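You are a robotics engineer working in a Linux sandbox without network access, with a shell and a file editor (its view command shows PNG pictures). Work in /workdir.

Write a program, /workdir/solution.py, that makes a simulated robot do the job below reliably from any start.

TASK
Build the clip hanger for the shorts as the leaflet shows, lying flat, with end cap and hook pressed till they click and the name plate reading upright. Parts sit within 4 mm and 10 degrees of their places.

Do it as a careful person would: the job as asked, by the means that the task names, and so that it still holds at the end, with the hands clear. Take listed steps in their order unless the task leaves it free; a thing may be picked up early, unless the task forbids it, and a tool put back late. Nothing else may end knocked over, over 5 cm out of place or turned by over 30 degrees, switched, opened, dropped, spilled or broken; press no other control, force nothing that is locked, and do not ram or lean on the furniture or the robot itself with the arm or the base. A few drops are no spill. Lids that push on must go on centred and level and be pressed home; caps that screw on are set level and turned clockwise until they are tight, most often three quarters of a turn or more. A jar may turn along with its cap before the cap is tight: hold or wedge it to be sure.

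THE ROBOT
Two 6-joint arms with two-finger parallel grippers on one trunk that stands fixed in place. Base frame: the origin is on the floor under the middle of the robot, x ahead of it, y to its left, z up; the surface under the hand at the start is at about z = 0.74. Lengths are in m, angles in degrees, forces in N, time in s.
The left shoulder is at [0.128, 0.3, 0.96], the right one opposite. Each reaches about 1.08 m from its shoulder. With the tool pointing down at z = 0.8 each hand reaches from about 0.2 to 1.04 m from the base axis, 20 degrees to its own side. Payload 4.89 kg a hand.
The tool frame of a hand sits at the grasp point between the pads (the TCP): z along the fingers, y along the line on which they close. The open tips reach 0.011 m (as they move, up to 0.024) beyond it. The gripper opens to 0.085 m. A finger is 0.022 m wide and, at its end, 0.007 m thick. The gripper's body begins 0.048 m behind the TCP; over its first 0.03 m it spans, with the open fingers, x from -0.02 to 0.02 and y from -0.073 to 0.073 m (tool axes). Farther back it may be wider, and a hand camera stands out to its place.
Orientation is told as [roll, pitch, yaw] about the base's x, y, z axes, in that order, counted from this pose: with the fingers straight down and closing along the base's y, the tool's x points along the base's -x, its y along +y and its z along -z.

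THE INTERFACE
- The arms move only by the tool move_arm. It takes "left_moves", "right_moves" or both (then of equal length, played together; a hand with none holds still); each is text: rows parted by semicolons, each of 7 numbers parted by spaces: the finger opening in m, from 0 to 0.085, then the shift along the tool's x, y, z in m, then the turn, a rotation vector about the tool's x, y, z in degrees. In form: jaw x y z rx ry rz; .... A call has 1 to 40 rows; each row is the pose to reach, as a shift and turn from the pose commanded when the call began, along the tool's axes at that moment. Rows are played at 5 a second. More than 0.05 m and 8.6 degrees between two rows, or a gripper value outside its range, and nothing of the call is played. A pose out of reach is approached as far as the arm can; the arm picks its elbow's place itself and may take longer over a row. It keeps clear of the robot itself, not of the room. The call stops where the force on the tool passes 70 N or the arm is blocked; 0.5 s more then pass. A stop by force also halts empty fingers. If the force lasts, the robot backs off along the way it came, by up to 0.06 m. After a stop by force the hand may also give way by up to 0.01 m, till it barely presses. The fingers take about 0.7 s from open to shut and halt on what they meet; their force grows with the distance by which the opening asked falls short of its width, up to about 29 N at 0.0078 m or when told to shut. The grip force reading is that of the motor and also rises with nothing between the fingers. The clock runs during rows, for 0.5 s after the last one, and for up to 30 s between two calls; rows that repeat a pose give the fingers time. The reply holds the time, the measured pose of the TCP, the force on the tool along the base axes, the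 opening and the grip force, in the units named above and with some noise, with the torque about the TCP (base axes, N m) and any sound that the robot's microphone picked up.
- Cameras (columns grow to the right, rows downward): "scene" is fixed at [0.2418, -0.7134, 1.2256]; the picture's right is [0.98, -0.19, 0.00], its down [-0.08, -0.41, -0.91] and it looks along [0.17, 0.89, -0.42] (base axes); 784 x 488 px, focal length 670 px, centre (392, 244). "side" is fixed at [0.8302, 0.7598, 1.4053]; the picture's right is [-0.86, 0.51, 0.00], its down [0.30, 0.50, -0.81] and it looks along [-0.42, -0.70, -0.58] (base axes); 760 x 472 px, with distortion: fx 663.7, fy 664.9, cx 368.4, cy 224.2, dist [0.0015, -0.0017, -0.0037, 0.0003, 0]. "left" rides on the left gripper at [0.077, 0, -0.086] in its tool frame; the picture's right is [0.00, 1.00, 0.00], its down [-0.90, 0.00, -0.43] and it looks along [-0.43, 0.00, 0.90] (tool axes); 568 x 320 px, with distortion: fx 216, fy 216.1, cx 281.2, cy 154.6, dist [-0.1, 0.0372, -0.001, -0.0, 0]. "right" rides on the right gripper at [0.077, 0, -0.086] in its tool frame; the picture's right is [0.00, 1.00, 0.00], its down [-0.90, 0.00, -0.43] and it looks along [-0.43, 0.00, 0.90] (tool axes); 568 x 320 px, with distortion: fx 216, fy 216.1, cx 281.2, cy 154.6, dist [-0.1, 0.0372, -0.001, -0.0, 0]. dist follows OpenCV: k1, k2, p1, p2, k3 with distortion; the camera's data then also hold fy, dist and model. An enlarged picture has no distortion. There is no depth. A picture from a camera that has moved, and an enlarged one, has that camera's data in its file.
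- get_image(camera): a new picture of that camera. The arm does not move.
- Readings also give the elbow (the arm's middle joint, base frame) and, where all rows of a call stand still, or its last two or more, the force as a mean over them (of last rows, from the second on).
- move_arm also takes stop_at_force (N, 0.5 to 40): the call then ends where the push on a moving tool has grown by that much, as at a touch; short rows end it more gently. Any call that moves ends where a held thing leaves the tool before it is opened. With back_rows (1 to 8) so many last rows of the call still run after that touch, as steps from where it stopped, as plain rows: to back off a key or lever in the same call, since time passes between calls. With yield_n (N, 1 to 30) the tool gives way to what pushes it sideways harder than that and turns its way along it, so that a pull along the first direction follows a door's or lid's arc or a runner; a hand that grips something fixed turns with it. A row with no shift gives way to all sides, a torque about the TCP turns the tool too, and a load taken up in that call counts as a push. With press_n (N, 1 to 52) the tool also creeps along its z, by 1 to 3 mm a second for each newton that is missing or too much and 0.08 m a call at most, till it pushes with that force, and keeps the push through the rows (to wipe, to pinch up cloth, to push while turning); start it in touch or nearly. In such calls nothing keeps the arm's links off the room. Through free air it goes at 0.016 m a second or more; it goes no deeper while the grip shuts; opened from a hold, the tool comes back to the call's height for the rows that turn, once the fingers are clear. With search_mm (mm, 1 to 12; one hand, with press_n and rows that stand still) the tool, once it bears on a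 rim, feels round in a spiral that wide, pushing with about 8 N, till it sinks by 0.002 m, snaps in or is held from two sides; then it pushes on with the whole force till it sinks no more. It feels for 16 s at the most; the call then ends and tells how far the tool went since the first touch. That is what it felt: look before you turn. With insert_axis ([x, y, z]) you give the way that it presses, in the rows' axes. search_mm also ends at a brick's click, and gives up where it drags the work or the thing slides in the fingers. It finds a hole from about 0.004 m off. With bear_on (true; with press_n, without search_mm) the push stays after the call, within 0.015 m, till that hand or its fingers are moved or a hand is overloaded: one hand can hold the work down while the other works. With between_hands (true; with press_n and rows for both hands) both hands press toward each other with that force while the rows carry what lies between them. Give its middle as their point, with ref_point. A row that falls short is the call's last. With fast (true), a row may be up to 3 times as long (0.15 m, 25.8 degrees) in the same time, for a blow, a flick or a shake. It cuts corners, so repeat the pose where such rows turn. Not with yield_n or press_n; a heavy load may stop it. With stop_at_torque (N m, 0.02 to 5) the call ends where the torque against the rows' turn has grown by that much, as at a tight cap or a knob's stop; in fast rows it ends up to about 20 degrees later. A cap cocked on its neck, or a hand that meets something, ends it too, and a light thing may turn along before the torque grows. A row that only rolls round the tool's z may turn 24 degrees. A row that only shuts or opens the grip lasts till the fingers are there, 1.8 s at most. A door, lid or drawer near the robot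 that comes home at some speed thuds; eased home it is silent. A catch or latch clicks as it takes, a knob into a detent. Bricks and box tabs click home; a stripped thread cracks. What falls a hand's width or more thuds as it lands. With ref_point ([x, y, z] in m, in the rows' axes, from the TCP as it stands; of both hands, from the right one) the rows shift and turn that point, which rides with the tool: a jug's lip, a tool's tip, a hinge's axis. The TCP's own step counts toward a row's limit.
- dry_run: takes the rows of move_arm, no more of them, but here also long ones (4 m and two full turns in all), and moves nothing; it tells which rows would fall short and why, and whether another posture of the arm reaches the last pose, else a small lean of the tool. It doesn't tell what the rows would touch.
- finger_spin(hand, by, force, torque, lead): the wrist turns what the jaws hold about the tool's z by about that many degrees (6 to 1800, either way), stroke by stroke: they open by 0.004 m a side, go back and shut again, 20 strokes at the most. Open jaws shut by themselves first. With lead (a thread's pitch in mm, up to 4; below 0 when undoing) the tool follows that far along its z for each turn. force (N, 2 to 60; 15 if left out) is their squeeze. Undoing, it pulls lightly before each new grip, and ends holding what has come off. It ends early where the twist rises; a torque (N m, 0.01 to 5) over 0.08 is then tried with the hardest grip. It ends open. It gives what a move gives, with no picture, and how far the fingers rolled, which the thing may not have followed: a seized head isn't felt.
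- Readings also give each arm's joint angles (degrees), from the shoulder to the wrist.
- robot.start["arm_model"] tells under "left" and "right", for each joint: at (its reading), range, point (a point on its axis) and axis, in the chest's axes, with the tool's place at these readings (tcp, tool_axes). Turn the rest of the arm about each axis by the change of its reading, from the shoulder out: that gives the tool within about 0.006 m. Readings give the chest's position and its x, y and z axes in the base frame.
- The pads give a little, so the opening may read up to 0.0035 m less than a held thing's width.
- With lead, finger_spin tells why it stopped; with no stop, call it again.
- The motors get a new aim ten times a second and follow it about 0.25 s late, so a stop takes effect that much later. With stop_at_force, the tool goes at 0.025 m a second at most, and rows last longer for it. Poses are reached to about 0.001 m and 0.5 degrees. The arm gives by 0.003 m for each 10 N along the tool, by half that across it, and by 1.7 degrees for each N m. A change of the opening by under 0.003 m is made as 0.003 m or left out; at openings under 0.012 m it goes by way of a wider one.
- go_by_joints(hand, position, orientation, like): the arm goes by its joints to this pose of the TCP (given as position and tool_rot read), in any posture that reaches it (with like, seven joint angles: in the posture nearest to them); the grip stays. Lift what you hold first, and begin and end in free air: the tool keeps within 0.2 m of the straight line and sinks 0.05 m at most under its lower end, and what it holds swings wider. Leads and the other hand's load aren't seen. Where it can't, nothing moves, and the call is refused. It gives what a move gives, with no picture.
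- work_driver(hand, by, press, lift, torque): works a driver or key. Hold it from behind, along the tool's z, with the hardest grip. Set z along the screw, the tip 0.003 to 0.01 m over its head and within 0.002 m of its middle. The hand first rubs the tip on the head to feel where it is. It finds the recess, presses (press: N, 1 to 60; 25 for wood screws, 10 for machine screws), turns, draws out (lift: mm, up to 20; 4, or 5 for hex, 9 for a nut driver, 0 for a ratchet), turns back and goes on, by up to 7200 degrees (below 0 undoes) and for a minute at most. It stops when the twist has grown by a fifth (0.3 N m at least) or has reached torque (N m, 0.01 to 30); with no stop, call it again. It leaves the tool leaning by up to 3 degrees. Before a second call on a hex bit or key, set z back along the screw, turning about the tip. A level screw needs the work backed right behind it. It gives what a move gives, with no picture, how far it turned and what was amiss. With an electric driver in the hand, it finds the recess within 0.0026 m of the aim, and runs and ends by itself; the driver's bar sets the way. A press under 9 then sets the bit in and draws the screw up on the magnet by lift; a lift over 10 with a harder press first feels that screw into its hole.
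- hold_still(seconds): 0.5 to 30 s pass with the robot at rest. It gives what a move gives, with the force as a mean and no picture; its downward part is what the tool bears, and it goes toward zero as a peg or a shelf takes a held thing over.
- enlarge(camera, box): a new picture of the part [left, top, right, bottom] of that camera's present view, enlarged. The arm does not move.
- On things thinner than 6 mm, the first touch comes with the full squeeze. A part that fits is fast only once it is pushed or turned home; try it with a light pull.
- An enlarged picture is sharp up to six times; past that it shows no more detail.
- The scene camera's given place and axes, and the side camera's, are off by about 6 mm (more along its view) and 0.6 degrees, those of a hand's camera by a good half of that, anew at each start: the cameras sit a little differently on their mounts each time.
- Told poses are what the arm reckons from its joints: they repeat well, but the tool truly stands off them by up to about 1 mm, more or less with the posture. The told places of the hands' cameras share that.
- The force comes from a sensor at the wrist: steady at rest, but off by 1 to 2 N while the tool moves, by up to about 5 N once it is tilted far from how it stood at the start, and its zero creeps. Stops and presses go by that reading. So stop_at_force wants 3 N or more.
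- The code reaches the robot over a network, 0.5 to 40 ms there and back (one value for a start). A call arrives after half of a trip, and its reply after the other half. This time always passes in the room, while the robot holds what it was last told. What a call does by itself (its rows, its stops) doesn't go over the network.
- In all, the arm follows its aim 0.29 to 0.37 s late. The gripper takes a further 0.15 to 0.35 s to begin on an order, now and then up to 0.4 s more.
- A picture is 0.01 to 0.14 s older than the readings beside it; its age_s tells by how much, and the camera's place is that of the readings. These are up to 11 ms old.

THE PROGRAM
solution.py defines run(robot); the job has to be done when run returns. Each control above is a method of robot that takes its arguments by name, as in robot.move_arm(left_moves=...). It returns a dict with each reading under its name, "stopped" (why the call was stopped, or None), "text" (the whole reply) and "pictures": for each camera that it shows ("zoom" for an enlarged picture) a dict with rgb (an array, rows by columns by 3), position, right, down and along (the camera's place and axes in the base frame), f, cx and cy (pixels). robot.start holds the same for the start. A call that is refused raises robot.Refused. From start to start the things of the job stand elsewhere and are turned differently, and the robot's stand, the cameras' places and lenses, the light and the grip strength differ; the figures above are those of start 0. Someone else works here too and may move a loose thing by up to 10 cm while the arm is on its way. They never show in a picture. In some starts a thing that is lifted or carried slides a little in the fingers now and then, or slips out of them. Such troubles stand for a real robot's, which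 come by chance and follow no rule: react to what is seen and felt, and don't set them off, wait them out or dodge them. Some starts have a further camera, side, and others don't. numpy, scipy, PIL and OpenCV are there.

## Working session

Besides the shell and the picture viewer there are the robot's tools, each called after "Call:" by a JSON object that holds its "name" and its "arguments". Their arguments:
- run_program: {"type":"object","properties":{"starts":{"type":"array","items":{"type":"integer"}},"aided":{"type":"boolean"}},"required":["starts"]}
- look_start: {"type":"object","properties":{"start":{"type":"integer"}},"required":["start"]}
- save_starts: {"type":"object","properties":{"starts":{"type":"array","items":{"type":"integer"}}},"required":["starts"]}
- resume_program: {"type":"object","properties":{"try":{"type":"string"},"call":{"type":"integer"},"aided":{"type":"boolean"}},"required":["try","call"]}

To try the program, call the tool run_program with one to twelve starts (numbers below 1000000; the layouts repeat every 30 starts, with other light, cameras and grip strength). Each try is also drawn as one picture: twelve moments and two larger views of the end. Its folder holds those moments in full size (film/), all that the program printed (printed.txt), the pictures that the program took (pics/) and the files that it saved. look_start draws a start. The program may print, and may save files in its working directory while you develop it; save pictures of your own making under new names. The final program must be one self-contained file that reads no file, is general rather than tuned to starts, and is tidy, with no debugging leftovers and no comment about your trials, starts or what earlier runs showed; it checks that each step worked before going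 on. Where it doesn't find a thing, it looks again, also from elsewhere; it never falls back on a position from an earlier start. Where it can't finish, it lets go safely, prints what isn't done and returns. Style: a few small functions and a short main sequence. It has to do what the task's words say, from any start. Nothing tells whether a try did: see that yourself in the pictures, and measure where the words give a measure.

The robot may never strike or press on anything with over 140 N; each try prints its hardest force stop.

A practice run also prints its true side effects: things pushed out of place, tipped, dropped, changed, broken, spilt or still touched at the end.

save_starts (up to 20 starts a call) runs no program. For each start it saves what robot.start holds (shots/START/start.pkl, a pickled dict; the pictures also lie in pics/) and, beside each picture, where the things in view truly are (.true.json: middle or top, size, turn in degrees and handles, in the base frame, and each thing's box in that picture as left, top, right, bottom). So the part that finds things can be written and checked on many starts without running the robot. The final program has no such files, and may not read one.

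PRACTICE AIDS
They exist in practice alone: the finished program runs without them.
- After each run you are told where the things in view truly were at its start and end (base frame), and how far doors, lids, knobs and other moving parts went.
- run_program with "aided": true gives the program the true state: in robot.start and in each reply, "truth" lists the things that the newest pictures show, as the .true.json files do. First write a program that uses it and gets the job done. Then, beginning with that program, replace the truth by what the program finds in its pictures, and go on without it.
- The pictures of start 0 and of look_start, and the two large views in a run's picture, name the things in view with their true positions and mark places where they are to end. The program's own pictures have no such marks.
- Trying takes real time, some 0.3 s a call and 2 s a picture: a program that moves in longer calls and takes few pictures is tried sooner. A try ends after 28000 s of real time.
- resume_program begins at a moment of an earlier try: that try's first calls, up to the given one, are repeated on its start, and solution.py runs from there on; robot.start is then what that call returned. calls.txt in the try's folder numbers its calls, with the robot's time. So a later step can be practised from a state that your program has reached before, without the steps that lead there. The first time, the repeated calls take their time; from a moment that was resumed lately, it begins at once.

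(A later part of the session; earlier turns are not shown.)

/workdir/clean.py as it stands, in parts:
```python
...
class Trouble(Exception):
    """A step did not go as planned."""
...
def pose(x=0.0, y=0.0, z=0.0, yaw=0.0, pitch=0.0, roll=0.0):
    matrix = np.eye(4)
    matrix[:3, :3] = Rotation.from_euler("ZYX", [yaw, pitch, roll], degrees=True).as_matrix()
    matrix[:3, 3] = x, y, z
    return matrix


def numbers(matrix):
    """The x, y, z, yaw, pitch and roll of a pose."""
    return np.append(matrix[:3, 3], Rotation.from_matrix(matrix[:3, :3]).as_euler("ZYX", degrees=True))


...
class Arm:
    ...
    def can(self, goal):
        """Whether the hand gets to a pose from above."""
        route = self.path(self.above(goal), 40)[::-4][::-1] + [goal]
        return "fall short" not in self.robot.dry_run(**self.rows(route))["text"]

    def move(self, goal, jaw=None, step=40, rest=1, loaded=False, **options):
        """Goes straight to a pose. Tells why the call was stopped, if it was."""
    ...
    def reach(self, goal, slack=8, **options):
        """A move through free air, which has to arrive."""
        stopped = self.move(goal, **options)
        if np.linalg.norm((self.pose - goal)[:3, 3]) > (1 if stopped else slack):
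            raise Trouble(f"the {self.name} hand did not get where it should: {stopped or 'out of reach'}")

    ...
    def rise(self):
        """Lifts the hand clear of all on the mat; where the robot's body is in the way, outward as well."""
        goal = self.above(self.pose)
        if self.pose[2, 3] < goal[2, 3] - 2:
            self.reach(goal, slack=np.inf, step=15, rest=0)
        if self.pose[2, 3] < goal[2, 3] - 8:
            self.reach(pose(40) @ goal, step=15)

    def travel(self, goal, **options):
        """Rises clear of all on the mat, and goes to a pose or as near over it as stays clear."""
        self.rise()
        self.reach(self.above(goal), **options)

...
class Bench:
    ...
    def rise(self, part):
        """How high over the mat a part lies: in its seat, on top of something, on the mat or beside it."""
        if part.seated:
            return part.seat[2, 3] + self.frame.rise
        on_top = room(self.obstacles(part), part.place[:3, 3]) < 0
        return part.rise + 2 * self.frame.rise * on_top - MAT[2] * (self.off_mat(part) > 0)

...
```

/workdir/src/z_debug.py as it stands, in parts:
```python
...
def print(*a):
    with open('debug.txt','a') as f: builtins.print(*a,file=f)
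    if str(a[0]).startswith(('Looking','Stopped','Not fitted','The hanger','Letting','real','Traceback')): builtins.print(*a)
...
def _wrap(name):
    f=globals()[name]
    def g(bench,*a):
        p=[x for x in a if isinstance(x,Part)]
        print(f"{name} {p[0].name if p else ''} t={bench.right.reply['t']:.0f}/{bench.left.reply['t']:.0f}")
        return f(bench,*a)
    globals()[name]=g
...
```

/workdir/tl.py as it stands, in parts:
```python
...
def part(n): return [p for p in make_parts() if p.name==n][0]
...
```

```bash
cd /workdir; grep -v "survey " runs/060_start1051/debug.txt | cut -c1-260 | head -70
```

```text
left mount [2.41, -0.55, -0.51, 0.25, -0.2, -0.33] mat [484.0, -20.0, 745.82, 0.04, 0.0, 0.0]
right mount [-1.58, -1.92, 2.02, 0.34, -0.04, -0.14] mat [484.0, -20.0, 746.29, 0.04, 0.0, 0.0]
  find frame (right) pic 19 sc 0.92 ag 1.00 [489.4 -19.6 754.3   0.2  -0.    0. ] 0.87 | true [490. -20. 754.] yaw -90.0 tilt 90 z [746. 762.] | seat err 
press_cap end cap t=460/443
  find frame (left) pic 20 sc 0.90 ag 1.00 [489.2 -20.8 753.8   0.1  -0.   -0. ] 0.93 | true [490. -20. 754.] yaw -90.0 tilt 90 z [746. 762.] | seat err 
  find end cap (left) pic 21 sc 0.86 ag 0.44 [428.  132.5 752.6  69.1  -0.    0. ] 0.63 | true [428. 132. 753.] yaw 158.0 tilt 90 z [743. 763.] | seat err 
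lay_aside end cap t=464/471
  find end cap (left) pic 22 sc 0.84 ag 0.40 [427.9 132.2 752.6  69.2   0.    0. ] 0.58 | true [428. 132. 753.] yaw 158.0 tilt 90 z [743. 763.] | seat err 
      t477 left [418.5 135.8 748.8  -8.8   0.   -0. ] err [-0.25  0.05 12.78 -0.05  0.1   0.1 ] F [0.3 0.  2.3] T [ 0.02  0.1  -0.02] w 28.8  stopped in row 7 (left hand): the force on the tool changed by as much
      t479 left [418.3 135.8 761.6  -8.8   0.1   0.1] err [-0.   0.   0.1 -0.   0.   0. ] F [ 0.8 -0.3  0.5] T [ 0.03  0.12 -0.01] w 0.0  
Looking again: the left hand missed its grip
  find frame (right) pic 29 sc 0.91 ag 1.00 [489.5 -19.6 754.3   0.2  -0.    0. ] 0.88 | true [490. -20. 754.] yaw -90.0 tilt 90 z [746. 762.] | seat err 
press_cap end cap t=514/498
  find frame (left) pic 30 sc 0.91 ag 1.00 [489.1 -20.5 753.8   0.1  -0.   -0. ] 0.92 | true [490. -20. 754.] yaw -90.0 tilt 90 z [746. 762.] | seat err 
  find end cap (left) pic 31 sc 0.86 ag 0.41 [427.8 132.7 752.6  69.3  -0.    0. ] 0.60 | true [428. 132. 753.] yaw 158.0 tilt 90 z [743. 763.] | seat err 
lay_aside end cap t=519/525
  find end cap (left) pic 32 sc 0.86 ag 0.46 [427.9 132.5 752.6  69.3   0.    0. ] 0.63 | true [428. 132. 753.] yaw 158.0 tilt 90 z [743. 763.] | seat err 
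drag_clear end cap t=519/527
      t531 left [424.9 135.5 785.8  75.    0.    0. ] err [ 0.54  0.44 -0.22 -0.1  -0.2   0.  ] F [ 1.  -0.2  0.3] T [ 0.03  0.16 -0.02] w 0.0  
      t532 left [424.9 135.5 772.6  75.    0.    0. ] err [-0.04  0.51  0.28 -0.1  -0.1  -0.  ] F [ 0.5 -0.8  1.2] T [0.13 0.08 0.  ] w 0.0  
      t535 left [424.8 135.6 752.7  75.   -0.    0. ] err [-0.1   0.01  7.   -0.07 -0.17 -0.  ] F [ 0.7 -0.2  1.6] T [ 0.04  0.12 -0.01] w 0.0  stopped in row 9 (left hand): the force on the tool changed by as much
      t536 left [424.7 135.5 758.2  74.9  -0.2   0. ] err [ 0.   -0.04  1.4  -0.    0.   -0.1 ] F [ 0.3 -0.2  3.8] T [0.06 0.12 0.  ] w 0.0  
      t539 left [403.5 156.7 758.2  74.9  -0.2   0. ] err [ 0.21  0.16 -0.2  -0.    0.1  -0.  ] F [ 0.6 -0.5  0.6] T [ 0.07  0.09 -0.02] w 0.0  
  find end cap (left) pic 33 sc 0.95 ag 0.73 [ 420.9  135.3  752.6 -111.8   -0.    -0. ] 0.82 | true [421. 136. 753.] yaw 68.0 tilt 90 z [746. 759.] | seat err 
      t548 left [416.3 137.2 748.8 -45.8   0.   -0. ] err [ 0.22  0.   -0.22  0.22  0.1  -0.1 ] F [ 0.6 -1.2  0.6] T [0.17 0.11 0.01] w 29.6  
      t550 left [416.3 137.2 748.8 -45.8   0.   -0. ] err [ 0.22  0.   -0.22  0.22  0.1  -0.1 ] F [ 0.7 -1.   0.7] T [0.15 0.12 0.  ] w 22.7  
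      t556 left [369.1 159.8 748.1 -24.    0.    0. ] err [ 0.48  0.06  0.1  -0.2  -0.4  -0.1 ] F [ 0.7 -0.1  1.3] T [0.01 0.09 0.  ] w 22.7  
  find end cap (left) pic 34 sc 0.94 ag 0.68 [372.5 158.  752.6 -92.4  -0.   -0. ] 0.84 | true [372. 158. 753.] yaw 88.0 tilt 90 z [746. 759.] | seat err 
      t568 left [372.3 154.  747.8 -92.4  -0.   -0. ] err [ 0.01 -0.59 -0.42 -0.13 -0.1  -0.2 ] F [ 0.8 -0.4  0.4] T [0.06 0.13 0.  ] w 25.6  
      t569 left [372.3 154.  747.8 -92.4  -0.   -0. ] err [ 0.01 -0.59 -0.42 -0.13 -0.1  -0.2 ] F [ 0.7 -0.5  0.6] T [ 0.07  0.11 -0.01] w 15.2  
      t581 right [ 449.4 -213.5  786.3   90.1    0.    -0. ] err [ 0.32  0.67  0.11 -0.17 -0.   -0.2 ] F [-0.1 -0.7 -0.7] T [ 0.08 -0.03  0.  ] w 0.0  
      t583 right [ 449.4 -213.5  748.3   90.1    0.    -0. ] err [-0.38 -0.03  0.28 -0.17 -0.   -0.2 ] F [ 0.2 -0.1 -0.3] T [-0.02  0.05  0.01] w 0.0  
      t585 right [ 449.3 -203.5  748.3   90.1    0.    -0. ] err [ 0.02 -0.14 -0.02 -0.17 -0.   -0.2 ] F [-0.4 -0.6 -0.8] T [ 0.06 -0.07  0.  ] w 0.0  
      t589 left [448.9 163.  748.6  90.1   0.   -0. ] err [ 0.22 -0.09  0.2  -0.07 -0.   -0.2 ] F [ 0.9 -0.5  0.5] T [ 0.08  0.14 -0.02] w 15.2  
      t592 left [448.9 148.  748.6  90.1   0.   -0. ] err [-0.13 -0.27  0.1  -0.07  0.1  -0.2 ] F [ 1.1 -0.3 -0.4] T [ 0.03  0.18 -0.01] w 15.2  
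      t593 left [448.9 146.  748.6  90.1   0.   -0. ] err [ 0.16 -0.5  -0.2   0.23 -0.1   0.2 ] F [ 0.2  0.2 -0.9] T [-0.03  0.06 -0.02] w 15.2  
      t594 left [448.9 144.  748.6  90.1   0.   -0. ] err [ 0.9   0.1  -0.4   0.23 -0.2   0.2 ] F [ 0.9  3.1 -0.3] T [-0.02  0.14 -0.02] w 15.2  
      t595 left [448.9 142.  748.6  90.1   0.   -0. ] err [ 2.24 -0.1  -0.7   0.33 -0.3   0.2 ] F [0.  5.5 0.1] T [ 0.05  0.04 -0.03] w 15.2  
      t596 left [448.9 140.  748.6  90.1   0.   -0. ] err [ 3.02 -0.5  -0.4   0.33 -0.5   0.2 ] F [0.  8.9 0. ] T [ 0.12  0.06 -0.04] w 15.2  
      t597 left [448.9 138.  748.6  90.1   0.   -0. ] err [ 3.42 -0.4  -0.6   0.23 -0.5   0.2 ] F [ 0.2 10.7  0.3] T [ 0.11  0.09 -0.07] w 15.2 snap 
      t599 left [448.9 144.  748.6  90.1   0.   -0. ] err [-0.24 -0.5  -0.1   0.23 -0.1   0.2 ] F [ 0.4  0.2 -0.3] T [ 0.06  0.1  -0.07] w 15.2  
set_in cube t=604/602
  find frame (right) pic 35 sc 0.91 ag 1.00 [489.5 -22.9 754.3  -0.   -0.   -0. ] 0.94 | true [490. -23. 754.] yaw -90.0 tilt 90 z [746. 762.] | seat err 
  find cube (right) pic 36 sc 0.95 ag 1.00 [ 530.1 -256.4  754.3   90.2    0.    -0. ] 1.00 | true [ 530. -256.  754.] yaw -90.0 tilt 90 z [746. 762.] | seat err 
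      t625 right [ 534.6 -256.4  749.3    0.2   -0.    -0. ] err [-0.1   0.5   0.21  0.17  0.1   0.3 ] F [-0.4 -0.1  0. ] T [-0.01 -0.06  0.02] w 25.9  
      t626 right [ 534.6 -256.4  749.3    0.2   -0.    -0. ] err [ 0.03  0.31  0.21  0.17 -0.2  -0.4 ] F [-0.4 -0.1 -0.5] T [-0.01 -0.07  0.  ] w 16.0  
      t634 right [553.5 -22.9 756.5  -0.   -0.   -0. ] err [ 0.85 -0.56  0.6  -0.2   0.1   0.1 ] F [ 0.  -0.4 -0.5] T [0.03 0.   0.01] w 16.0  
      t636 right [553.5 -22.9 749.   -0.   -0.   -0. ] err [-0.25 -0.2   0.5  -0.2   0.1   0.  ] F [ 0.7 -0.4  1.6] T [-0.04  0.06  0.  ] w 16.0  
  find cube (right) pic 38 sc 0.97 ag 1.00 [548.9 -23.1 754.3  90.2  -0.    0. ] 1.00 | true [549. -23. 754.] yaw -90.0 tilt 90 z [746. 762.] | seat err [-0.1 -0.2  0.2]
press_hook hook t=645/608
  find frame (left) pic 40 sc 0.91 ag 1.00 [489.6 -23.9 753.8   0.   -0.   -0. ] 0.95 | true [490. -23. 754.] yaw -90.0 tilt 90 z [746. 762.] | seat err 
  find cube (left) pic 41 sc 0.97 ag 1.00 [549.  -23.7 753.8  90.1  -0.    0. ] 1.00 | true [549. -23. 754.] yaw -90.0 tilt 90 z [746. 762.] | seat err [-0.   0.2  0.1]
  find hook (left) pic 43 sc 0.88 ag 1.00 [583.  219.5 755.8  -0.1   0.    0. ] 0.87 [583.  219.5 755.8  -0.1   0.3   0.1] 0.86 | true [585. 220. 756.] yaw -90.0 tilt 90 z [751. 761.] | seat err 
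      t669 left [575.2 219.5 751.3  -0.1   4.    0. ] err [ 0.14  0.23 -0.25 -0.02  0.1   0.  ] F [0.4 0.  0.9] T [ 0.01  0.05 -0.02] w 21.6  
      t671 left [575.2 219.5 751.3  -0.1   4.    0. ] err [ 0.14  0.23 -0.25 -0.02  0.1   0.  ] F [ 0.7 -0.1  0.6] T [ 0.02  0.08 -0.01] w 4.8  
      t682 right [483.6 -23.9 755.8   0.  -35.   -0. ] err [-0.09 -0.2  -0.67  0.16 -0.3  -0.09] F [ 1.2 -0.7  0.2] T [0.13 0.14 0.08] w 35.5  
      t683 right [483.6 -24.  750.6   0.1 -35.1  -0.1] err [ 0.68 -0.32  0.87  0.03 -0.31 -0.02] F [ 0.2 -1.3  4.1] T [ 0.15 -0.01  0.07] w 35.5  
      t686 right [488.2 -24.1 751.7   0.1 -35.2  -0.1] err [-2.33  0.24  2.07  0.02 -0.12 -0.11] F [ 1.8 -0.9  0.1] T [0.17 0.04 0.08] w 35.5  stopped in row 4 (right hand): the force on the tool changed by as muc
      t689 left [608.9 -23.9 749.1   0.    4.   -0. ] err [ 0.21 -0.56  0.01 -0.1   0.1   0.01] F [ 0.1 -0.3  0.4] T [ 0.05  0.01 -0.01] w 4.8  
      t693 left [573.9 -23.9 749.1   0.    4.   -0. ] err [ 0.12 -0.06 -0.09 -0.1   0.1   0.01] F [ 0.9 -1.2 -0.1] T [ 0.19  0.12 -0.04] w 4.8  
      t694 left [571.9 -23.9 749.1   0.    4.   -0. ] err [-0.06  0.04 -0.41 -0.1   0.1   0.01] F [ 1.3 -1.6  0.7] T [ 0.21  0.04 -0.03] w 4.8  
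      t695 left [569.9 -23.9 749.1   0.    4.   -0. ] err [-0.32  0.04 -0.43 -0.1   0.    0.01] F [ 2.  -0.8  0.7] T [ 0.15  0.02 -0.02] w 4.8  
      t697 left [567.9 -23.9 749.1   0.    4.   -0. ] err [ 0.04  0.64  0.2  -0.1   0.    0.01] F [ 2.  -0.6 -0.3] T [ 0.12  0.08 -0.02] w 4.8  
      t698 left [565.9 -23.9 749.1   0.    4.   -0. ] err [ 1.18  0.24  0.18 -0.1  -0.1   0.01] F [ 4.6 -1.1 -0.6] T [ 0.19  0.   -0.02] w 4.8  
      t699 left [563.9 -23.9 749.1   0.    4.   -0. ] err [ 2.34  0.14  0.55 -0.1  -0.3   0.01] F [ 7.  -0.5 -0.9] T [ 0.12 -0.05 -0.02] w 4.8  
      t700 left [561.9 -23.9 749.1   0.    4.   -0. ] err [ 3.26  0.6   0.92 -0.   -0.4  -0.1 ] F [ 9.7 -0.8 -0.9] T [ 0.13 -0.08  0.  ] w 4.8  
      t702 left [559.9 -23.9 749.1   0.    4.   -0. ] err [ 4.11  0.2   1.47 -0.   -0.6  -0.1 ] F [12.7  0.1 -1.7] T [ 0.09 -0.19 -0.01] w 4.8  
      t703 left [557.9 -23.9 749.1   0.    4.   -0. ] err [ 5.26  0.6   1.95 -0.   -0.8  -0.1 ] F [15.6 -0.1 -1.7] T [ 0.06 -0.21  0.  ] w 4.8  
      t704 left [555.9 -23.9 749.1   0.    4.   -0. ] err [ 6.12  0.34  2.3  -0.   -1.    0.  ] F [18.5 -0.5 -1.9] T [ 0.18 -0.31 -0.03] w 4.8  
      t706 left [553.9 -23.9 749.1   0.    4.   -0. ] err [ 6.96  0.84  1.76 -0.   -1.    0.  ] F [19.   0.8 -1.4] T [ 0.05 -0.23 -0.02] w 4.8 snap 
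```

View /workdir/runs/060_start1051/film.png

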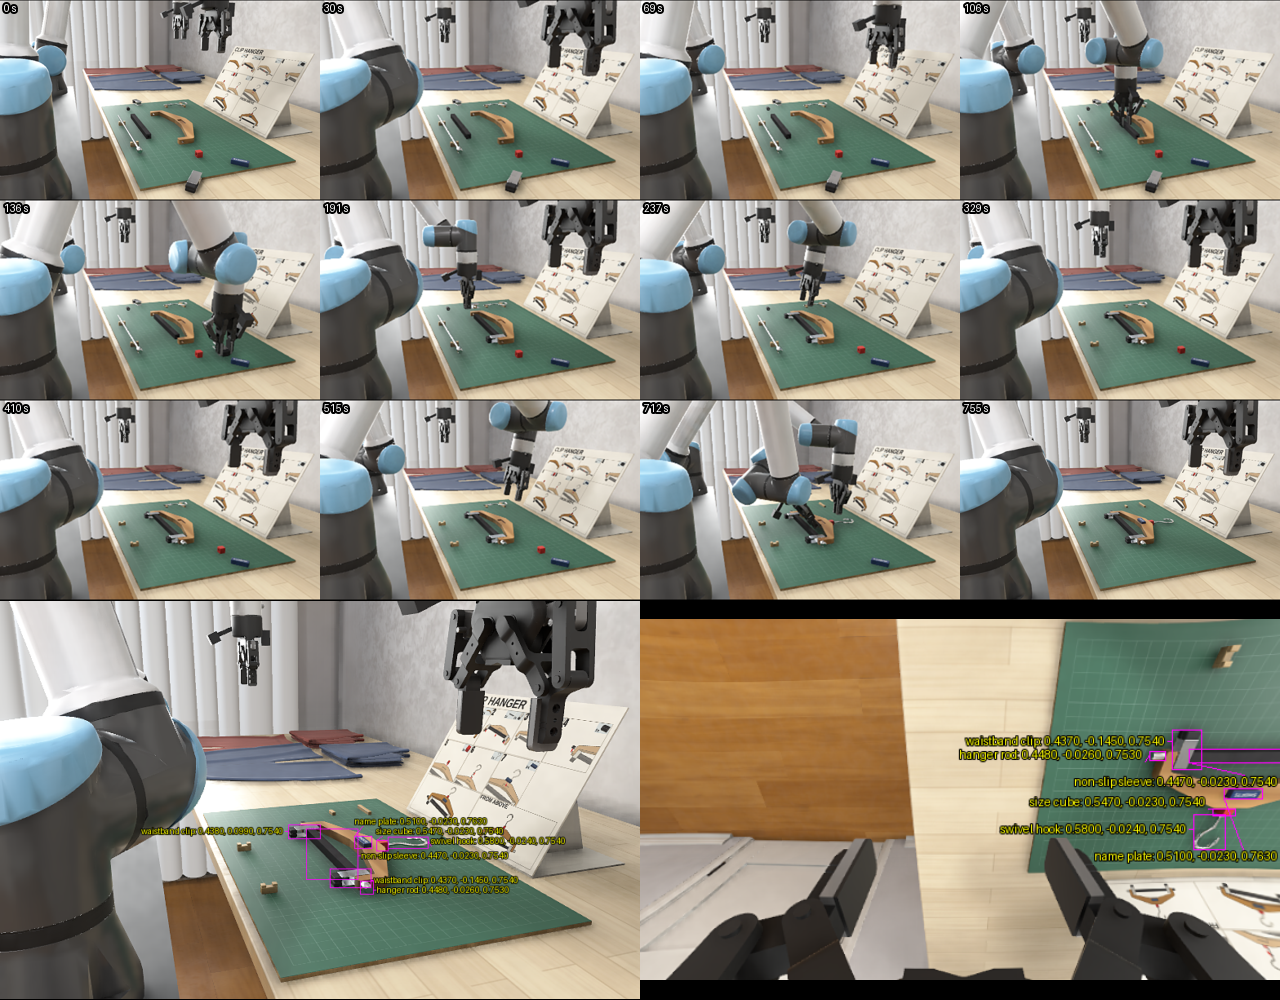

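```bash
cd /workdir; cat > src/t_corner.py <<'E'

# ---- practice harness: lets go of small parts over tight corners
_wrap('drag_clear')
SPOTS={'end cap':[(-61,146),(-61,-146),(-59,101),(-59,-101),(-22,98),(-22,-98)],
       'cube':[(-60,144),(-60,-144),(-58,102),(-58,-102),(-21,100),(-21,-100)],
       'name plate':[(-22,84),(-22,-84),(-58,87),(-58,-87),(-22,-70)]}
DROP={}
_fetch=fetch
def fetch(bench,arm,part):
    r=_fetch(bench,arm,part)
    if part.name in DROP:
        (x,y),yaw=DROP.pop(part.name)
        target=bench.frame.place@pose(x,y,10+part.rise,numbers(part.seat)[3]+yaw)
        if arm.can(target@r):
            arm.travel(target@r); arm.reach(target@r,step=5)
            held=arm.held; arm.held=0
            print(f'DROP {part.name} {x} {y}'); builtins.print('drop',part.name,x,y)
            arm.move(arm.pose,jaw=held+8,rest=3); arm.rise()
            raise Trouble('harness drop')
    return r
_run2=run
def run(robot):
    rng=np.random.default_rng(int(robot.start['pictures']['scene']['rgb'].sum()))
    for n in rng.permutation(list(SPOTS))[:2]:
        DROP[str(n)]=SPOTS[n][rng.integers(len(SPOTS[n]))], rng.uniform(-1,1)*(4 if n=='name plate' else 20)
    _run2(robot)
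E
cat clean.py src/z_debug.py src/t_corner.py > solution.py; python3 -c "import solution"
```

```text
(no output)
```

Call:
{"name": "run_program", "arguments": {"starts": [121,123,126,128,131,133,136,139,142,144,147,149], "aided": true}}

```text
start 121: the program ran to its end; ended at 998 s after 614 calls; force stops 0; side effects: none; picture: runs/061_start121/film.png
truly, at the start (base frame, m): waistband clip middle [0.433, 0.311, 0.754], turned -167.0 degrees; waistband clip middle [0.389, -0.377, 0.752], turned -42.0 degrees; non-slip sleeve middle [0.367, 0.01, 0.754], turned 176.0 degrees; hanger rod middle [0.312, -0.039, 0.759], turned -180.0 degrees; size cube middle [0.46, -0.26, 0.754], turned -90.0 degrees; name plate middle [0.539, -0.333, 0.752], turned 133.0 degrees; rod end cap middle [0.372, 0.23, 0.753], turned 90.0 degrees; swivel hook middle [0.584, 0.22, 0.756], turned -90.0 degrees; clip hanger leaflet middle [0.815, 0.003, 0.873], turned -89.0 degrees; wooden hanger frame middle [0.49, -0.02, 0.754], turned -90.0 degrees; green project board middle [0.482, -0.02, 0.75], turned -90.0 degrees
truly, at the end (base frame, m): waistband clip middle [0.441, 0.103, 0.754], turned -91.0 degrees; waistband clip middle [0.44, -0.144, 0.754], turned -90.0 degrees; non-slip sleeve middle [0.45, -0.021, 0.754], turned -55.0 degrees; hanger rod middle [0.45, -0.023, 0.753], turned 180.0 degrees; size cube middle [0.524, -0.263, 0.754], turned -90.0 degrees; name plate middle [0.539, -0.333, 0.752], turned 133.0 degrees; rod end cap middle [0.472, 0.078, 0.753], turned 1.0 degrees; swivel hook middle [0.585, 0.22, 0.756], turned -90.0 degrees
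Looking again: the right hand missed its grip
drop end cap -22 98
Looking again: harness drop
Looking again: the left hand missed its grip
Looking again: the left hand missed its grip
Looking again: the left hand missed its grip
Looking again: the left hand missed its grip
Looking again: the left hand missed its grip
Looking again: the left hand missed its grip
Looking again: the left hand missed its grip
Looking again: the left hand missed its grip
Not fitted: end cap, cube, hook, name plate
real 1745 moves 349 pics 141

start 123: the program ran to its end; ended at 1303 s after 786 calls; force stops 0; side effects: none; picture: runs/061_start123/film.png
truly, at the start (base frame, m): waistband clip middle [0.65, 0.167, 0.754], turned -15.0 degrees; waistband clip middle [0.513, -0.199, 0.754], turned -33.0 degrees; non-slip sleeve middle [0.367, 0.06, 0.754], turned -176.0 degrees; hanger rod middle [0.312, 0.01, 0.759], turned -180.0 degrees; size cube middle [0.46, -0.21, 0.754], turned -90.0 degrees; name plate middle [0.507, -0.305, 0.752], turned 16.0 degrees; rod end cap middle [0.372, 0.28, 0.753], turned 90.0 degrees; swivel hook middle [0.584, 0.27, 0.756], turned -90.0 degrees; clip hanger leaflet middle [0.825, 0.029, 0.873], turned -94.0 degrees; wooden hanger frame middle [0.49, 0.03, 0.754], turned -90.0 degrees; green project board middle [0.482, 0.03, 0.75], turned -90.0 degrees
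truly, at the end (base frame, m): waistband clip middle [0.439, 0.149, 0.754], turned -90.0 degrees; waistband clip middle [0.438, -0.095, 0.754], turned -90.0 degrees; non-slip sleeve middle [0.448, 0.027, 0.754], turned -38.0 degrees; hanger rod middle [0.448, 0.025, 0.753], turned 180.0 degrees; size cube middle [0.547, 0.028, 0.754], turned -90.0 degrees; name plate middle [0.467, -0.057, 0.752], turned -91.0 degrees; rod end cap middle [0.449, 0.191, 0.753], turned 0.0 degrees; swivel hook middle [0.58, 0.027, 0.754], turned -90.0 degrees
Looking again: the sleeve is off its place
drop end cap -22 -98
Looking again: harness drop
Looking again: the right hand missed its grip
Looking again: the end cap is not where it was
drop name plate -22 -84
Looking again: harness drop
Looking again: the right hand missed its grip
Looking again: the right hand missed its grip
Looking again: the right hand missed its grip
Looking again: the right hand missed its grip
Looking again: the right hand missed its grip
Looking again: the right hand missed its grip
Looking again: the right hand missed its grip
Looking again: the right hand missed its grip
Not fitted: name plate
real 2413 moves 505 pics 188

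start 126: the program ran to its end; ended at 1199 s after 719 calls; force stops 0; side effects: none; picture: runs/061_start126/film.png
truly, at the start (base frame, m): waistband clip middle [0.558, 0.253, 0.754], turned 164.0 degrees; waistband clip middle [0.595, -0.259, 0.754], turned -26.0 degrees; non-slip sleeve middle [0.367, -0.04, 0.754], turned 172.0 degrees; hanger rod middle [0.312, -0.09, 0.759], turned -180.0 degrees; size cube middle [0.46, -0.31, 0.754], turned -90.0 degrees; name plate middle [0.665, -0.249, 0.752], turned 79.0 degrees; rod end cap middle [0.372, 0.18, 0.753], turned 90.0 degrees; swivel hook middle [0.584, 0.17, 0.756], turned -90.0 degrees; clip hanger leaflet middle [0.823, -0.101, 0.873], turned -94.0 degrees; wooden hanger frame middle [0.49, -0.07, 0.754], turned -90.0 degrees; green project board middle [0.482, -0.07, 0.75], turned -90.0 degrees
truly, at the end (base frame, m): waistband clip middle [0.442, 0.051, 0.754], turned -91.0 degrees; waistband clip middle [0.437, -0.194, 0.754], turned -91.0 degrees; non-slip sleeve middle [0.45, -0.072, 0.754], turned -162.0 degrees; hanger rod middle [0.449, -0.074, 0.753], turned 179.0 degrees; size cube middle [0.548, -0.072, 0.754], turned -91.0 degrees; name plate middle [0.433, 0.018, 0.752], turned -89.0 degrees; rod end cap middle [0.453, 0.092, 0.753], turned -1.0 degrees; swivel hook middle [0.58, -0.073, 0.754], turned -91.0 degrees; blue denim shorts middle [0.517, 0.82, 0.745], its own corners (two of the hem, then the upper outer ends) [[0.755, 1.136, 0.753], [0.754, 0.504, 0.748], [0.276, 0.622, 0.747], [0.276, 1.015, 0.757]], the middle of its top edge [0.275, 0.82, 0.744], 100% lying open
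drop cube -60 144
Looking again: harness drop
Looking again: the left hand missed its grip
drop name plate -58 87
Looking again: harness drop
Looking again: the left hand missed its grip
Looking again: the left hand missed its grip
Looking again: the left hand missed its grip
Looking again: the left hand missed its grip
Looking again: the left hand missed its grip
Looking again: the left hand missed its grip
Looking again: the left hand missed its grip
Looking again: the left hand missed its grip
Not fitted: name plate
real 2135 moves 459 pics 171

start 128: the program ran to its end; ended at 1265 s after 993 calls; force stops 1, the hardest at 70 N; side effects: none; picture: runs/061_start128/film.png
truly, at the start (base frame, m): waistband clip middle [0.321, 0.245, 0.754], turned 78.0 degrees; waistband clip middle [0.518, -0.263, 0.754], turned 106.0 degrees; non-slip sleeve middle [0.367, 0.06, 0.754], turned -179.0 degrees; hanger rod middle [0.312, 0.01, 0.759], turned -180.0 degrees; size cube middle [0.46, -0.21, 0.754], turned -90.0 degrees; name plate middle [0.643, -0.174, 0.752], turned 15.0 degrees; rod end cap middle [0.372, 0.28, 0.753], turned 90.0 degrees; swivel hook middle [0.584, 0.27, 0.756], turned -90.0 degrees; wooden hanger frame middle [0.49, 0.03, 0.754], turned -90.0 degrees; green project board middle [0.482, 0.03, 0.75], turned -90.0 degrees; clip hanger leaflet middle [0.813, 0.061, 0.873], turned -89.0 degrees
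truly, at the end (base frame, m): waistband clip middle [0.44, 0.149, 0.754], turned -90.0 degrees; waistband clip middle [0.441, -0.095, 0.754], turned -92.0 degrees; non-slip sleeve middle [0.45, 0.027, 0.754], turned -66.0 degrees; hanger rod middle [0.451, 0.025, 0.753], turned -180.0 degrees; size cube middle [0.468, 0.121, 0.754], turned -96.0 degrees; name plate middle [0.643, -0.174, 0.752], turned 15.0 degrees; rod end cap middle [0.451, 0.191, 0.753], turned 180.0 degrees; swivel hook middle [0.585, 0.27, 0.756], turned -90.0 degrees
drop end cap -61 146
Looking again: harness drop
Looking again: the left hand missed its grip
Looking again: the left hand lost its load
Looking again: the left hand missed its grip
drop cube -21 100
Looking again: harness drop
Looking again: the left hand missed its grip
Looking again: the left hand missed its grip
Looking again: the left hand missed its grip
Looking again: the left hand missed its grip
Looking again: the left hand missed its grip
Looking again: the left hand missed its grip
Looking again: the left hand missed its grip
Looking again: the left hand missed its grip
Not fitted: cube, hook, name plate
real 2301 moves 440 pics 192

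start 131: the program ran to its end; ended at 1151 s after 652 calls; force stops 0; side effects: none; picture: runs/061_start131/film.png
truly, at the start (base frame, m): waistband clip middle [0.382, 0.187, 0.754], turned 4.0 degrees; waistband clip middle [0.55, -0.209, 0.754], turned 134.0 degrees; non-slip sleeve middle [0.317, 0.01, 0.754], turned 179.0 degrees; hanger rod middle [0.262, -0.04, 0.759], turned -180.0 degrees; size cube middle [0.41, -0.26, 0.754], turned -90.0 degrees; name plate middle [0.36, -0.274, 0.752], turned 155.0 degrees; rod end cap middle [0.322, 0.23, 0.753], turned 90.0 degrees; swivel hook middle [0.534, 0.22, 0.756], turned -90.0 degrees; wooden hanger frame middle [0.44, -0.02, 0.754], turned -90.0 degrees; green project board middle [0.432, -0.02, 0.75], turned -90.0 degrees; clip hanger leaflet middle [0.762, 0.039, 0.873], turned -92.0 degrees
truly, at the end (base frame, m): waistband clip middle [0.39, 0.1, 0.754], turned -91.0 degrees; waistband clip middle [0.388, -0.144, 0.754], turned -91.0 degrees; non-slip sleeve middle [0.399, -0.022, 0.754], turned -8.0 degrees; hanger rod middle [0.4, -0.025, 0.753], turned 180.0 degrees; size cube middle [0.499, -0.024, 0.754], turned -138.0 degrees; name plate middle [0.461, -0.024, 0.763], turned -91.0 degrees; rod end cap middle [0.401, 0.141, 0.753], turned 179.0 degrees; swivel hook middle [0.531, -0.024, 0.754], turned -91.0 degrees
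drop end cap -59 -101
Looking again: harness drop
Looking again: the right hand missed its grip
Looking again: the right hand missed its grip
Looking again: the left hand missed its grip
drop cube -60 144
Looking again: harness drop
Looking again: the left hand missed its grip
Looking again: the left hand missed its grip
Looking again: the left hand missed its grip
The hanger is built.
real 2049 moves 427 pics 151

start 133: the program ran to its end; ended at 1375 s after 930 calls; force stops 0; side effects: none; picture: runs/061_start133/film.png
truly, at the start (base frame, m): waistband clip middle [0.436, 0.291, 0.754], turned 58.0 degrees; waistband clip middle [0.644, -0.189, 0.754], turned -21.0 degrees; non-slip sleeve middle [0.367, 0.01, 0.754], turned 175.0 degrees; hanger rod middle [0.312, -0.04, 0.759], turned -180.0 degrees; size cube middle [0.46, -0.26, 0.754], turned -90.0 degrees; name plate middle [0.465, -0.301, 0.752], turned 46.0 degrees; rod end cap middle [0.372, 0.23, 0.753], turned 90.0 degrees; swivel hook middle [0.584, 0.22, 0.756], turned -90.0 degrees; wooden hanger frame middle [0.49, -0.02, 0.754], turned -90.0 degrees; green project board middle [0.482, -0.02, 0.75], turned -90.0 degrees; clip hanger leaflet middle [0.818, -0.034, 0.873], turned -85.0 degrees
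truly, at the end (base frame, m): waistband clip middle [0.441, 0.098, 0.754], turned -90.0 degrees; waistband clip middle [0.44, -0.146, 0.754], turned -93.0 degrees; non-slip sleeve middle [0.45, -0.024, 0.754], turned -17.0 degrees; hanger rod middle [0.451, -0.026, 0.753], turned -180.0 degrees; size cube middle [0.468, -0.109, 0.754], turned -82.0 degrees; name plate middle [0.524, -0.3, 0.752], turned 90.0 degrees; rod end cap middle [0.451, 0.14, 0.753], turned 0.0 degrees; swivel hook middle [0.585, 0.22, 0.756], turned -90.0 degrees
drop end cap -61 -146
Looking again: harness drop
Looking again: the right hand missed its grip
Looking again: the right hand missed its grip
Looking again: the end cap is not where it was
drop cube -21 -100
Looking again: harness drop
Looking again: the right hand missed its grip
Looking again: the right hand missed its grip
Looking again: the right hand missed its grip
Looking again: the right hand missed its grip
Looking again: the right hand missed its grip
Looking again: the right hand missed its grip
Looking again: the right hand missed its grip
Looking again: the right hand missed its grip
Not fitted: cube, hook, name plate
real 2489 moves 472 pics 199

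start 136: the program ran to its end; ended at 719 s after 410 calls; force stops 0; side effects: none; picture: runs/061_start136/film.png
truly, at the start (base frame, m): waistband clip middle [0.584, 0.242, 0.754], turned 39.0 degrees; waistband clip middle [0.355, -0.344, 0.754], turned 60.0 degrees; non-slip sleeve middle [0.317, -0.04, 0.754], turned 177.0 degrees; hanger rod middle [0.262, -0.089, 0.759], turned -180.0 degrees; size cube middle [0.41, -0.31, 0.754], turned -90.0 degrees; name plate middle [0.551, -0.25, 0.752], turned 53.0 degrees; rod end cap middle [0.322, 0.18, 0.753], turned 90.0 degrees; swivel hook middle [0.534, 0.17, 0.756], turned -90.0 degrees; clip hanger leaflet middle [0.759, -0.049, 0.873], turned -92.0 degrees; wooden hanger frame middle [0.44, -0.07, 0.754], turned -90.0 degrees; green project board middle [0.432, -0.07, 0.75], turned -90.0 degrees
truly, at the end (base frame, m): waistband clip middle [0.388, 0.05, 0.754], turned -90.0 degrees; waistband clip middle [0.389, -0.194, 0.754], turned -90.0 degrees; non-slip sleeve middle [0.398, -0.072, 0.754], turned -7.0 degrees; hanger rod middle [0.399, -0.076, 0.753], turned -180.0 degrees; size cube middle [0.498, -0.074, 0.754], turned -89.0 degrees; name plate middle [0.461, -0.073, 0.763], turned -89.0 degrees; rod end cap middle [0.398, 0.09, 0.753], turned 0.0 degrees; swivel hook middle [0.53, -0.073, 0.754], turned -90.0 degrees; blue denim shorts middle [0.466, 0.82, 0.745], its own corners (two of the hem, then the upper outer ends) [[0.704, 1.137, 0.753], [0.704, 0.504, 0.748], [0.225, 0.622, 0.747], [0.226, 1.015, 0.757]], the middle of its top edge [0.225, 0.821, 0.744], 100% lying open
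Looking again: the left clip is off its place
drop end cap -59 -101
Looking again: harness drop
Looking again: the right hand lost its load
The hanger is built.
real 1380 moves 281 pics 85

start 139: the program ran to its end; ended at 1030 s after 606 calls; force stops 0; side effects: none; picture: runs/061_start139/film.png
truly, at the start (base frame, m): waistband clip middle [0.664, 0.126, 0.754], turned 175.0 degrees; waistband clip middle [0.59, -0.294, 0.754], turned -68.0 degrees; non-slip sleeve middle [0.367, 0.01, 0.754], turned -176.0 degrees; hanger rod middle [0.312, -0.04, 0.759], turned -180.0 degrees; size cube middle [0.46, -0.26, 0.754], turned -90.0 degrees; name plate middle [0.428, -0.317, 0.752], turned -47.0 degrees; rod end cap middle [0.372, 0.23, 0.753], turned 90.0 degrees; swivel hook middle [0.584, 0.22, 0.756], turned -90.0 degrees; wooden hanger frame middle [0.49, -0.02, 0.754], turned -90.0 degrees; green project board middle [0.482, -0.02, 0.75], turned -90.0 degrees; clip hanger leaflet middle [0.819, 0.023, 0.873], turned -93.0 degrees
truly, at the end (base frame, m): waistband clip middle [0.441, 0.101, 0.754], turned -89.0 degrees; waistband clip middle [0.441, -0.144, 0.754], turned -91.0 degrees; non-slip sleeve middle [0.451, -0.022, 0.754], turned -49.0 degrees; hanger rod middle [0.451, -0.025, 0.753], turned -180.0 degrees; size cube middle [0.47, -0.122, 0.754], turned -77.0 degrees; name plate middle [0.531, -0.319, 0.752], turned -90.0 degrees; rod end cap middle [0.451, 0.141, 0.753], turned 0.0 degrees; swivel hook middle [0.585, 0.22, 0.756], turned -90.0 degrees
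Looking again: the right hand missed its grip
drop cube -21 -100
Looking again: harness drop
Looking again: the right hand missed its grip
Looking again: the right hand missed its grip
Looking again: the right hand missed its grip
Looking again: the right hand missed its grip
Looking again: the right hand missed its grip
Looking again: the right hand missed its grip
Looking again: the right hand missed its grip
Looking again: the right hand missed its grip
Not fitted: cube, hook, name plate
real 1837 moves 368 pics 161

start 142: the program ran to its end; ended at 1426 s after 847 calls; force stops 1, the hardest at 70 N; side effects: none; picture: runs/061_start142/film.png
truly, at the start (base frame, m): waistband clip middle [0.564, 0.397, 0.754], turned -143.0 degrees; waistband clip middle [0.377, -0.11, 0.754], turned 80.0 degrees; non-slip sleeve middle [0.367, 0.11, 0.754], turned 176.0 degrees; hanger rod middle [0.312, 0.06, 0.759], turned -180.0 degrees; size cube middle [0.46, -0.16, 0.754], turned -90.0 degrees; name plate middle [0.602, -0.229, 0.752], turned 67.0 degrees; rod end cap middle [0.372, 0.33, 0.753], turned 90.0 degrees; swivel hook middle [0.584, 0.32, 0.756], turned -90.0 degrees; wooden hanger frame middle [0.49, 0.08, 0.754], turned -90.0 degrees; green project board middle [0.482, 0.08, 0.75], turned -90.0 degrees; clip hanger leaflet middle [0.816, 0.055, 0.873], turned -86.0 degrees
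truly, at the end (base frame, m): waistband clip middle [0.438, 0.201, 0.754], turned -90.0 degrees; waistband clip middle [0.438, -0.044, 0.754], turned -90.0 degrees; non-slip sleeve middle [0.449, 0.078, 0.754], turned -169.0 degrees; hanger rod middle [0.449, 0.075, 0.753], turned -180.0 degrees; size cube middle [0.546, 0.079, 0.754], turned -90.0 degrees; name plate middle [0.43, 0.166, 0.752], turned -88.0 degrees; rod end cap middle [0.449, 0.241, 0.753], turned 0.0 degrees; swivel hook middle [0.579, 0.078, 0.754], turned -90.0 degrees
drop cube -58 -102
Looking again: harness drop
Looking again: the right hand missed its grip
Looking again: the right hand missed its grip
Looking again: the right hand missed its grip
Looking again: the right hand missed its grip
drop name plate -58 87
Looking again: harness drop
Looking again: the left hand missed its grip
Looking again: the left hand missed its grip
Looking again: the left hand missed its grip
Looking again: the left hand missed its grip
Looking again: the left hand missed its grip
Looking again: the left hand missed its grip
Looking again: the left hand missed its grip
Looking again: the left hand missed its grip
Not fitted: name plate
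real 2482 moves 528 pics 209

start 144: the program ran to its end; ended at 776 s after 427 calls; force stops 0; side effects: none; picture: runs/061_start144/film.png
truly, at the start (base frame, m): waistband clip middle [0.447, 0.204, 0.754], turned -166.0 degrees; waistband clip middle [0.676, -0.36, 0.754], turned -158.0 degrees; non-slip sleeve middle [0.517, 0.01, 0.754], turned -178.0 degrees; hanger rod middle [0.462, -0.04, 0.759], turned -180.0 degrees; size cube middle [0.61, -0.26, 0.754], turned -90.0 degrees; name plate middle [0.556, -0.284, 0.752], turned -96.0 degrees; rod end cap middle [0.522, 0.23, 0.753], turned 90.0 degrees; swivel hook middle [0.734, 0.22, 0.756], turned -90.0 degrees; wooden hanger frame middle [0.64, -0.02, 0.754], turned -90.0 degrees; green project board middle [0.632, -0.02, 0.75], turned -90.0 degrees
truly, at the end (base frame, m): waistband clip middle [0.59, 0.1, 0.754], turned -90.0 degrees; waistband clip middle [0.588, -0.144, 0.754], turned -90.0 degrees; non-slip sleeve middle [0.599, -0.022, 0.754], turned -8.0 degrees; hanger rod middle [0.599, -0.024, 0.753], turned 180.0 degrees; size cube middle [0.698, -0.023, 0.754], turned -89.0 degrees; name plate middle [0.661, -0.022, 0.763], turned -91.0 degrees; rod end cap middle [0.601, 0.142, 0.753], turned 180.0 degrees; swivel hook middle [0.731, -0.023, 0.754], turned -90.0 degrees
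drop end cap -59 -101
Looking again: harness drop
drop cube -60 144
Looking again: harness drop
The hanger is built.
real 1399 moves 295 pics 86

start 147: the program ran to its end; ended at 889 s after 539 calls; force stops 0; side effects: none; picture: runs/061_start147/film.png
truly, at the start (base frame, m): waistband clip middle [0.458, 0.236, 0.754], turned -98.0 degrees; waistband clip middle [0.366, -0.35, 0.748], turned 59.0 degrees; non-slip sleeve middle [0.367, 0.06, 0.754], turned 172.0 degrees; hanger rod middle [0.312, 0.01, 0.759], turned -180.0 degrees; size cube middle [0.46, -0.21, 0.754], turned -90.0 degrees; name plate middle [0.622, -0.143, 0.752], turned 36.0 degrees; rod end cap middle [0.372, 0.28, 0.753], turned 90.0 degrees; swivel hook middle [0.584, 0.27, 0.756], turned -90.0 degrees; wooden hanger frame middle [0.49, 0.03, 0.754], turned -90.0 degrees; green project board middle [0.482, 0.03, 0.75], turned -90.0 degrees; clip hanger leaflet middle [0.824, -0.012, 0.873], turned -87.0 degrees
truly, at the end (base frame, m): waistband clip middle [0.438, 0.15, 0.754], turned -90.0 degrees; waistband clip middle [0.439, -0.095, 0.754], turned -90.0 degrees; non-slip sleeve middle [0.449, 0.028, 0.754], turned -39.0 degrees; hanger rod middle [0.449, 0.025, 0.753], turned -180.0 degrees; size cube middle [0.547, 0.028, 0.754], turned -90.0 degrees; name plate middle [0.51, 0.028, 0.763], turned -90.0 degrees; rod end cap middle [0.449, 0.191, 0.753], turned 0.0 degrees; swivel hook middle [0.58, 0.028, 0.754], turned -90.0 degrees
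drop cube -58 102
Looking again: harness drop
Looking again: the left hand missed its grip
drop name plate -58 -87
Looking again: harness drop
Looking again: the right hand missed its grip
Looking again: the right hand missed its grip
Looking again: the name plate is not where it was
The hanger is built.
real 1725 moves 358 pics 126

start 149: the program ran to its end; ended at 957 s after 532 calls; force stops 0; side effects: none; picture: runs/061_start149/film.png
truly, at the start (base frame, m): waistband clip middle [0.627, 0.126, 0.754], turned -168.0 degrees; waistband clip middle [0.622, -0.368, 0.753], turned -150.0 degrees; non-slip sleeve middle [0.417, 0.01, 0.754], turned -178.0 degrees; hanger rod middle [0.362, -0.04, 0.759], turned -180.0 degrees; size cube middle [0.51, -0.26, 0.754], turned -90.0 degrees; name plate middle [0.394, -0.17, 0.752], turned -93.0 degrees; rod end cap middle [0.422, 0.23, 0.753], turned 90.0 degrees; swivel hook middle [0.634, 0.22, 0.756], turned -90.0 degrees; clip hanger leaflet middle [0.868, -0.005, 0.873], turned -93.0 degrees; wooden hanger frame middle [0.54, -0.02, 0.754], turned -90.0 degrees; green project board middle [0.532, -0.02, 0.75], turned -90.0 degrees
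truly, at the end (base frame, m): waistband clip middle [0.491, 0.104, 0.754], turned -90.0 degrees; waistband clip middle [0.49, -0.141, 0.754], turned -89.0 degrees; non-slip sleeve middle [0.501, -0.018, 0.754], turned -163.0 degrees; hanger rod middle [0.501, -0.023, 0.753], turned -180.0 degrees; size cube middle [0.583, -0.262, 0.754], turned -90.0 degrees; name plate middle [0.394, -0.17, 0.752], turned -93.0 degrees; rod end cap middle [0.482, -0.169, 0.753], turned 4.0 degrees; swivel hook middle [0.635, 0.22, 0.756], turned -90.0 degrees
drop end cap -61 -146
Looking again: harness drop
Looking again: the right hand missed its grip
Looking again: the right hand missed its grip
Looking again: the right hand missed its grip
Looking again: the right hand missed its grip
Looking again: the right hand missed its grip
Looking again: the right hand missed its grip
Looking again: the right hand missed its grip
Looking again: the right hand missed its grip
Not fitted: end cap, cube, hook, name plate
real 1704 moves 328 pics 129
```

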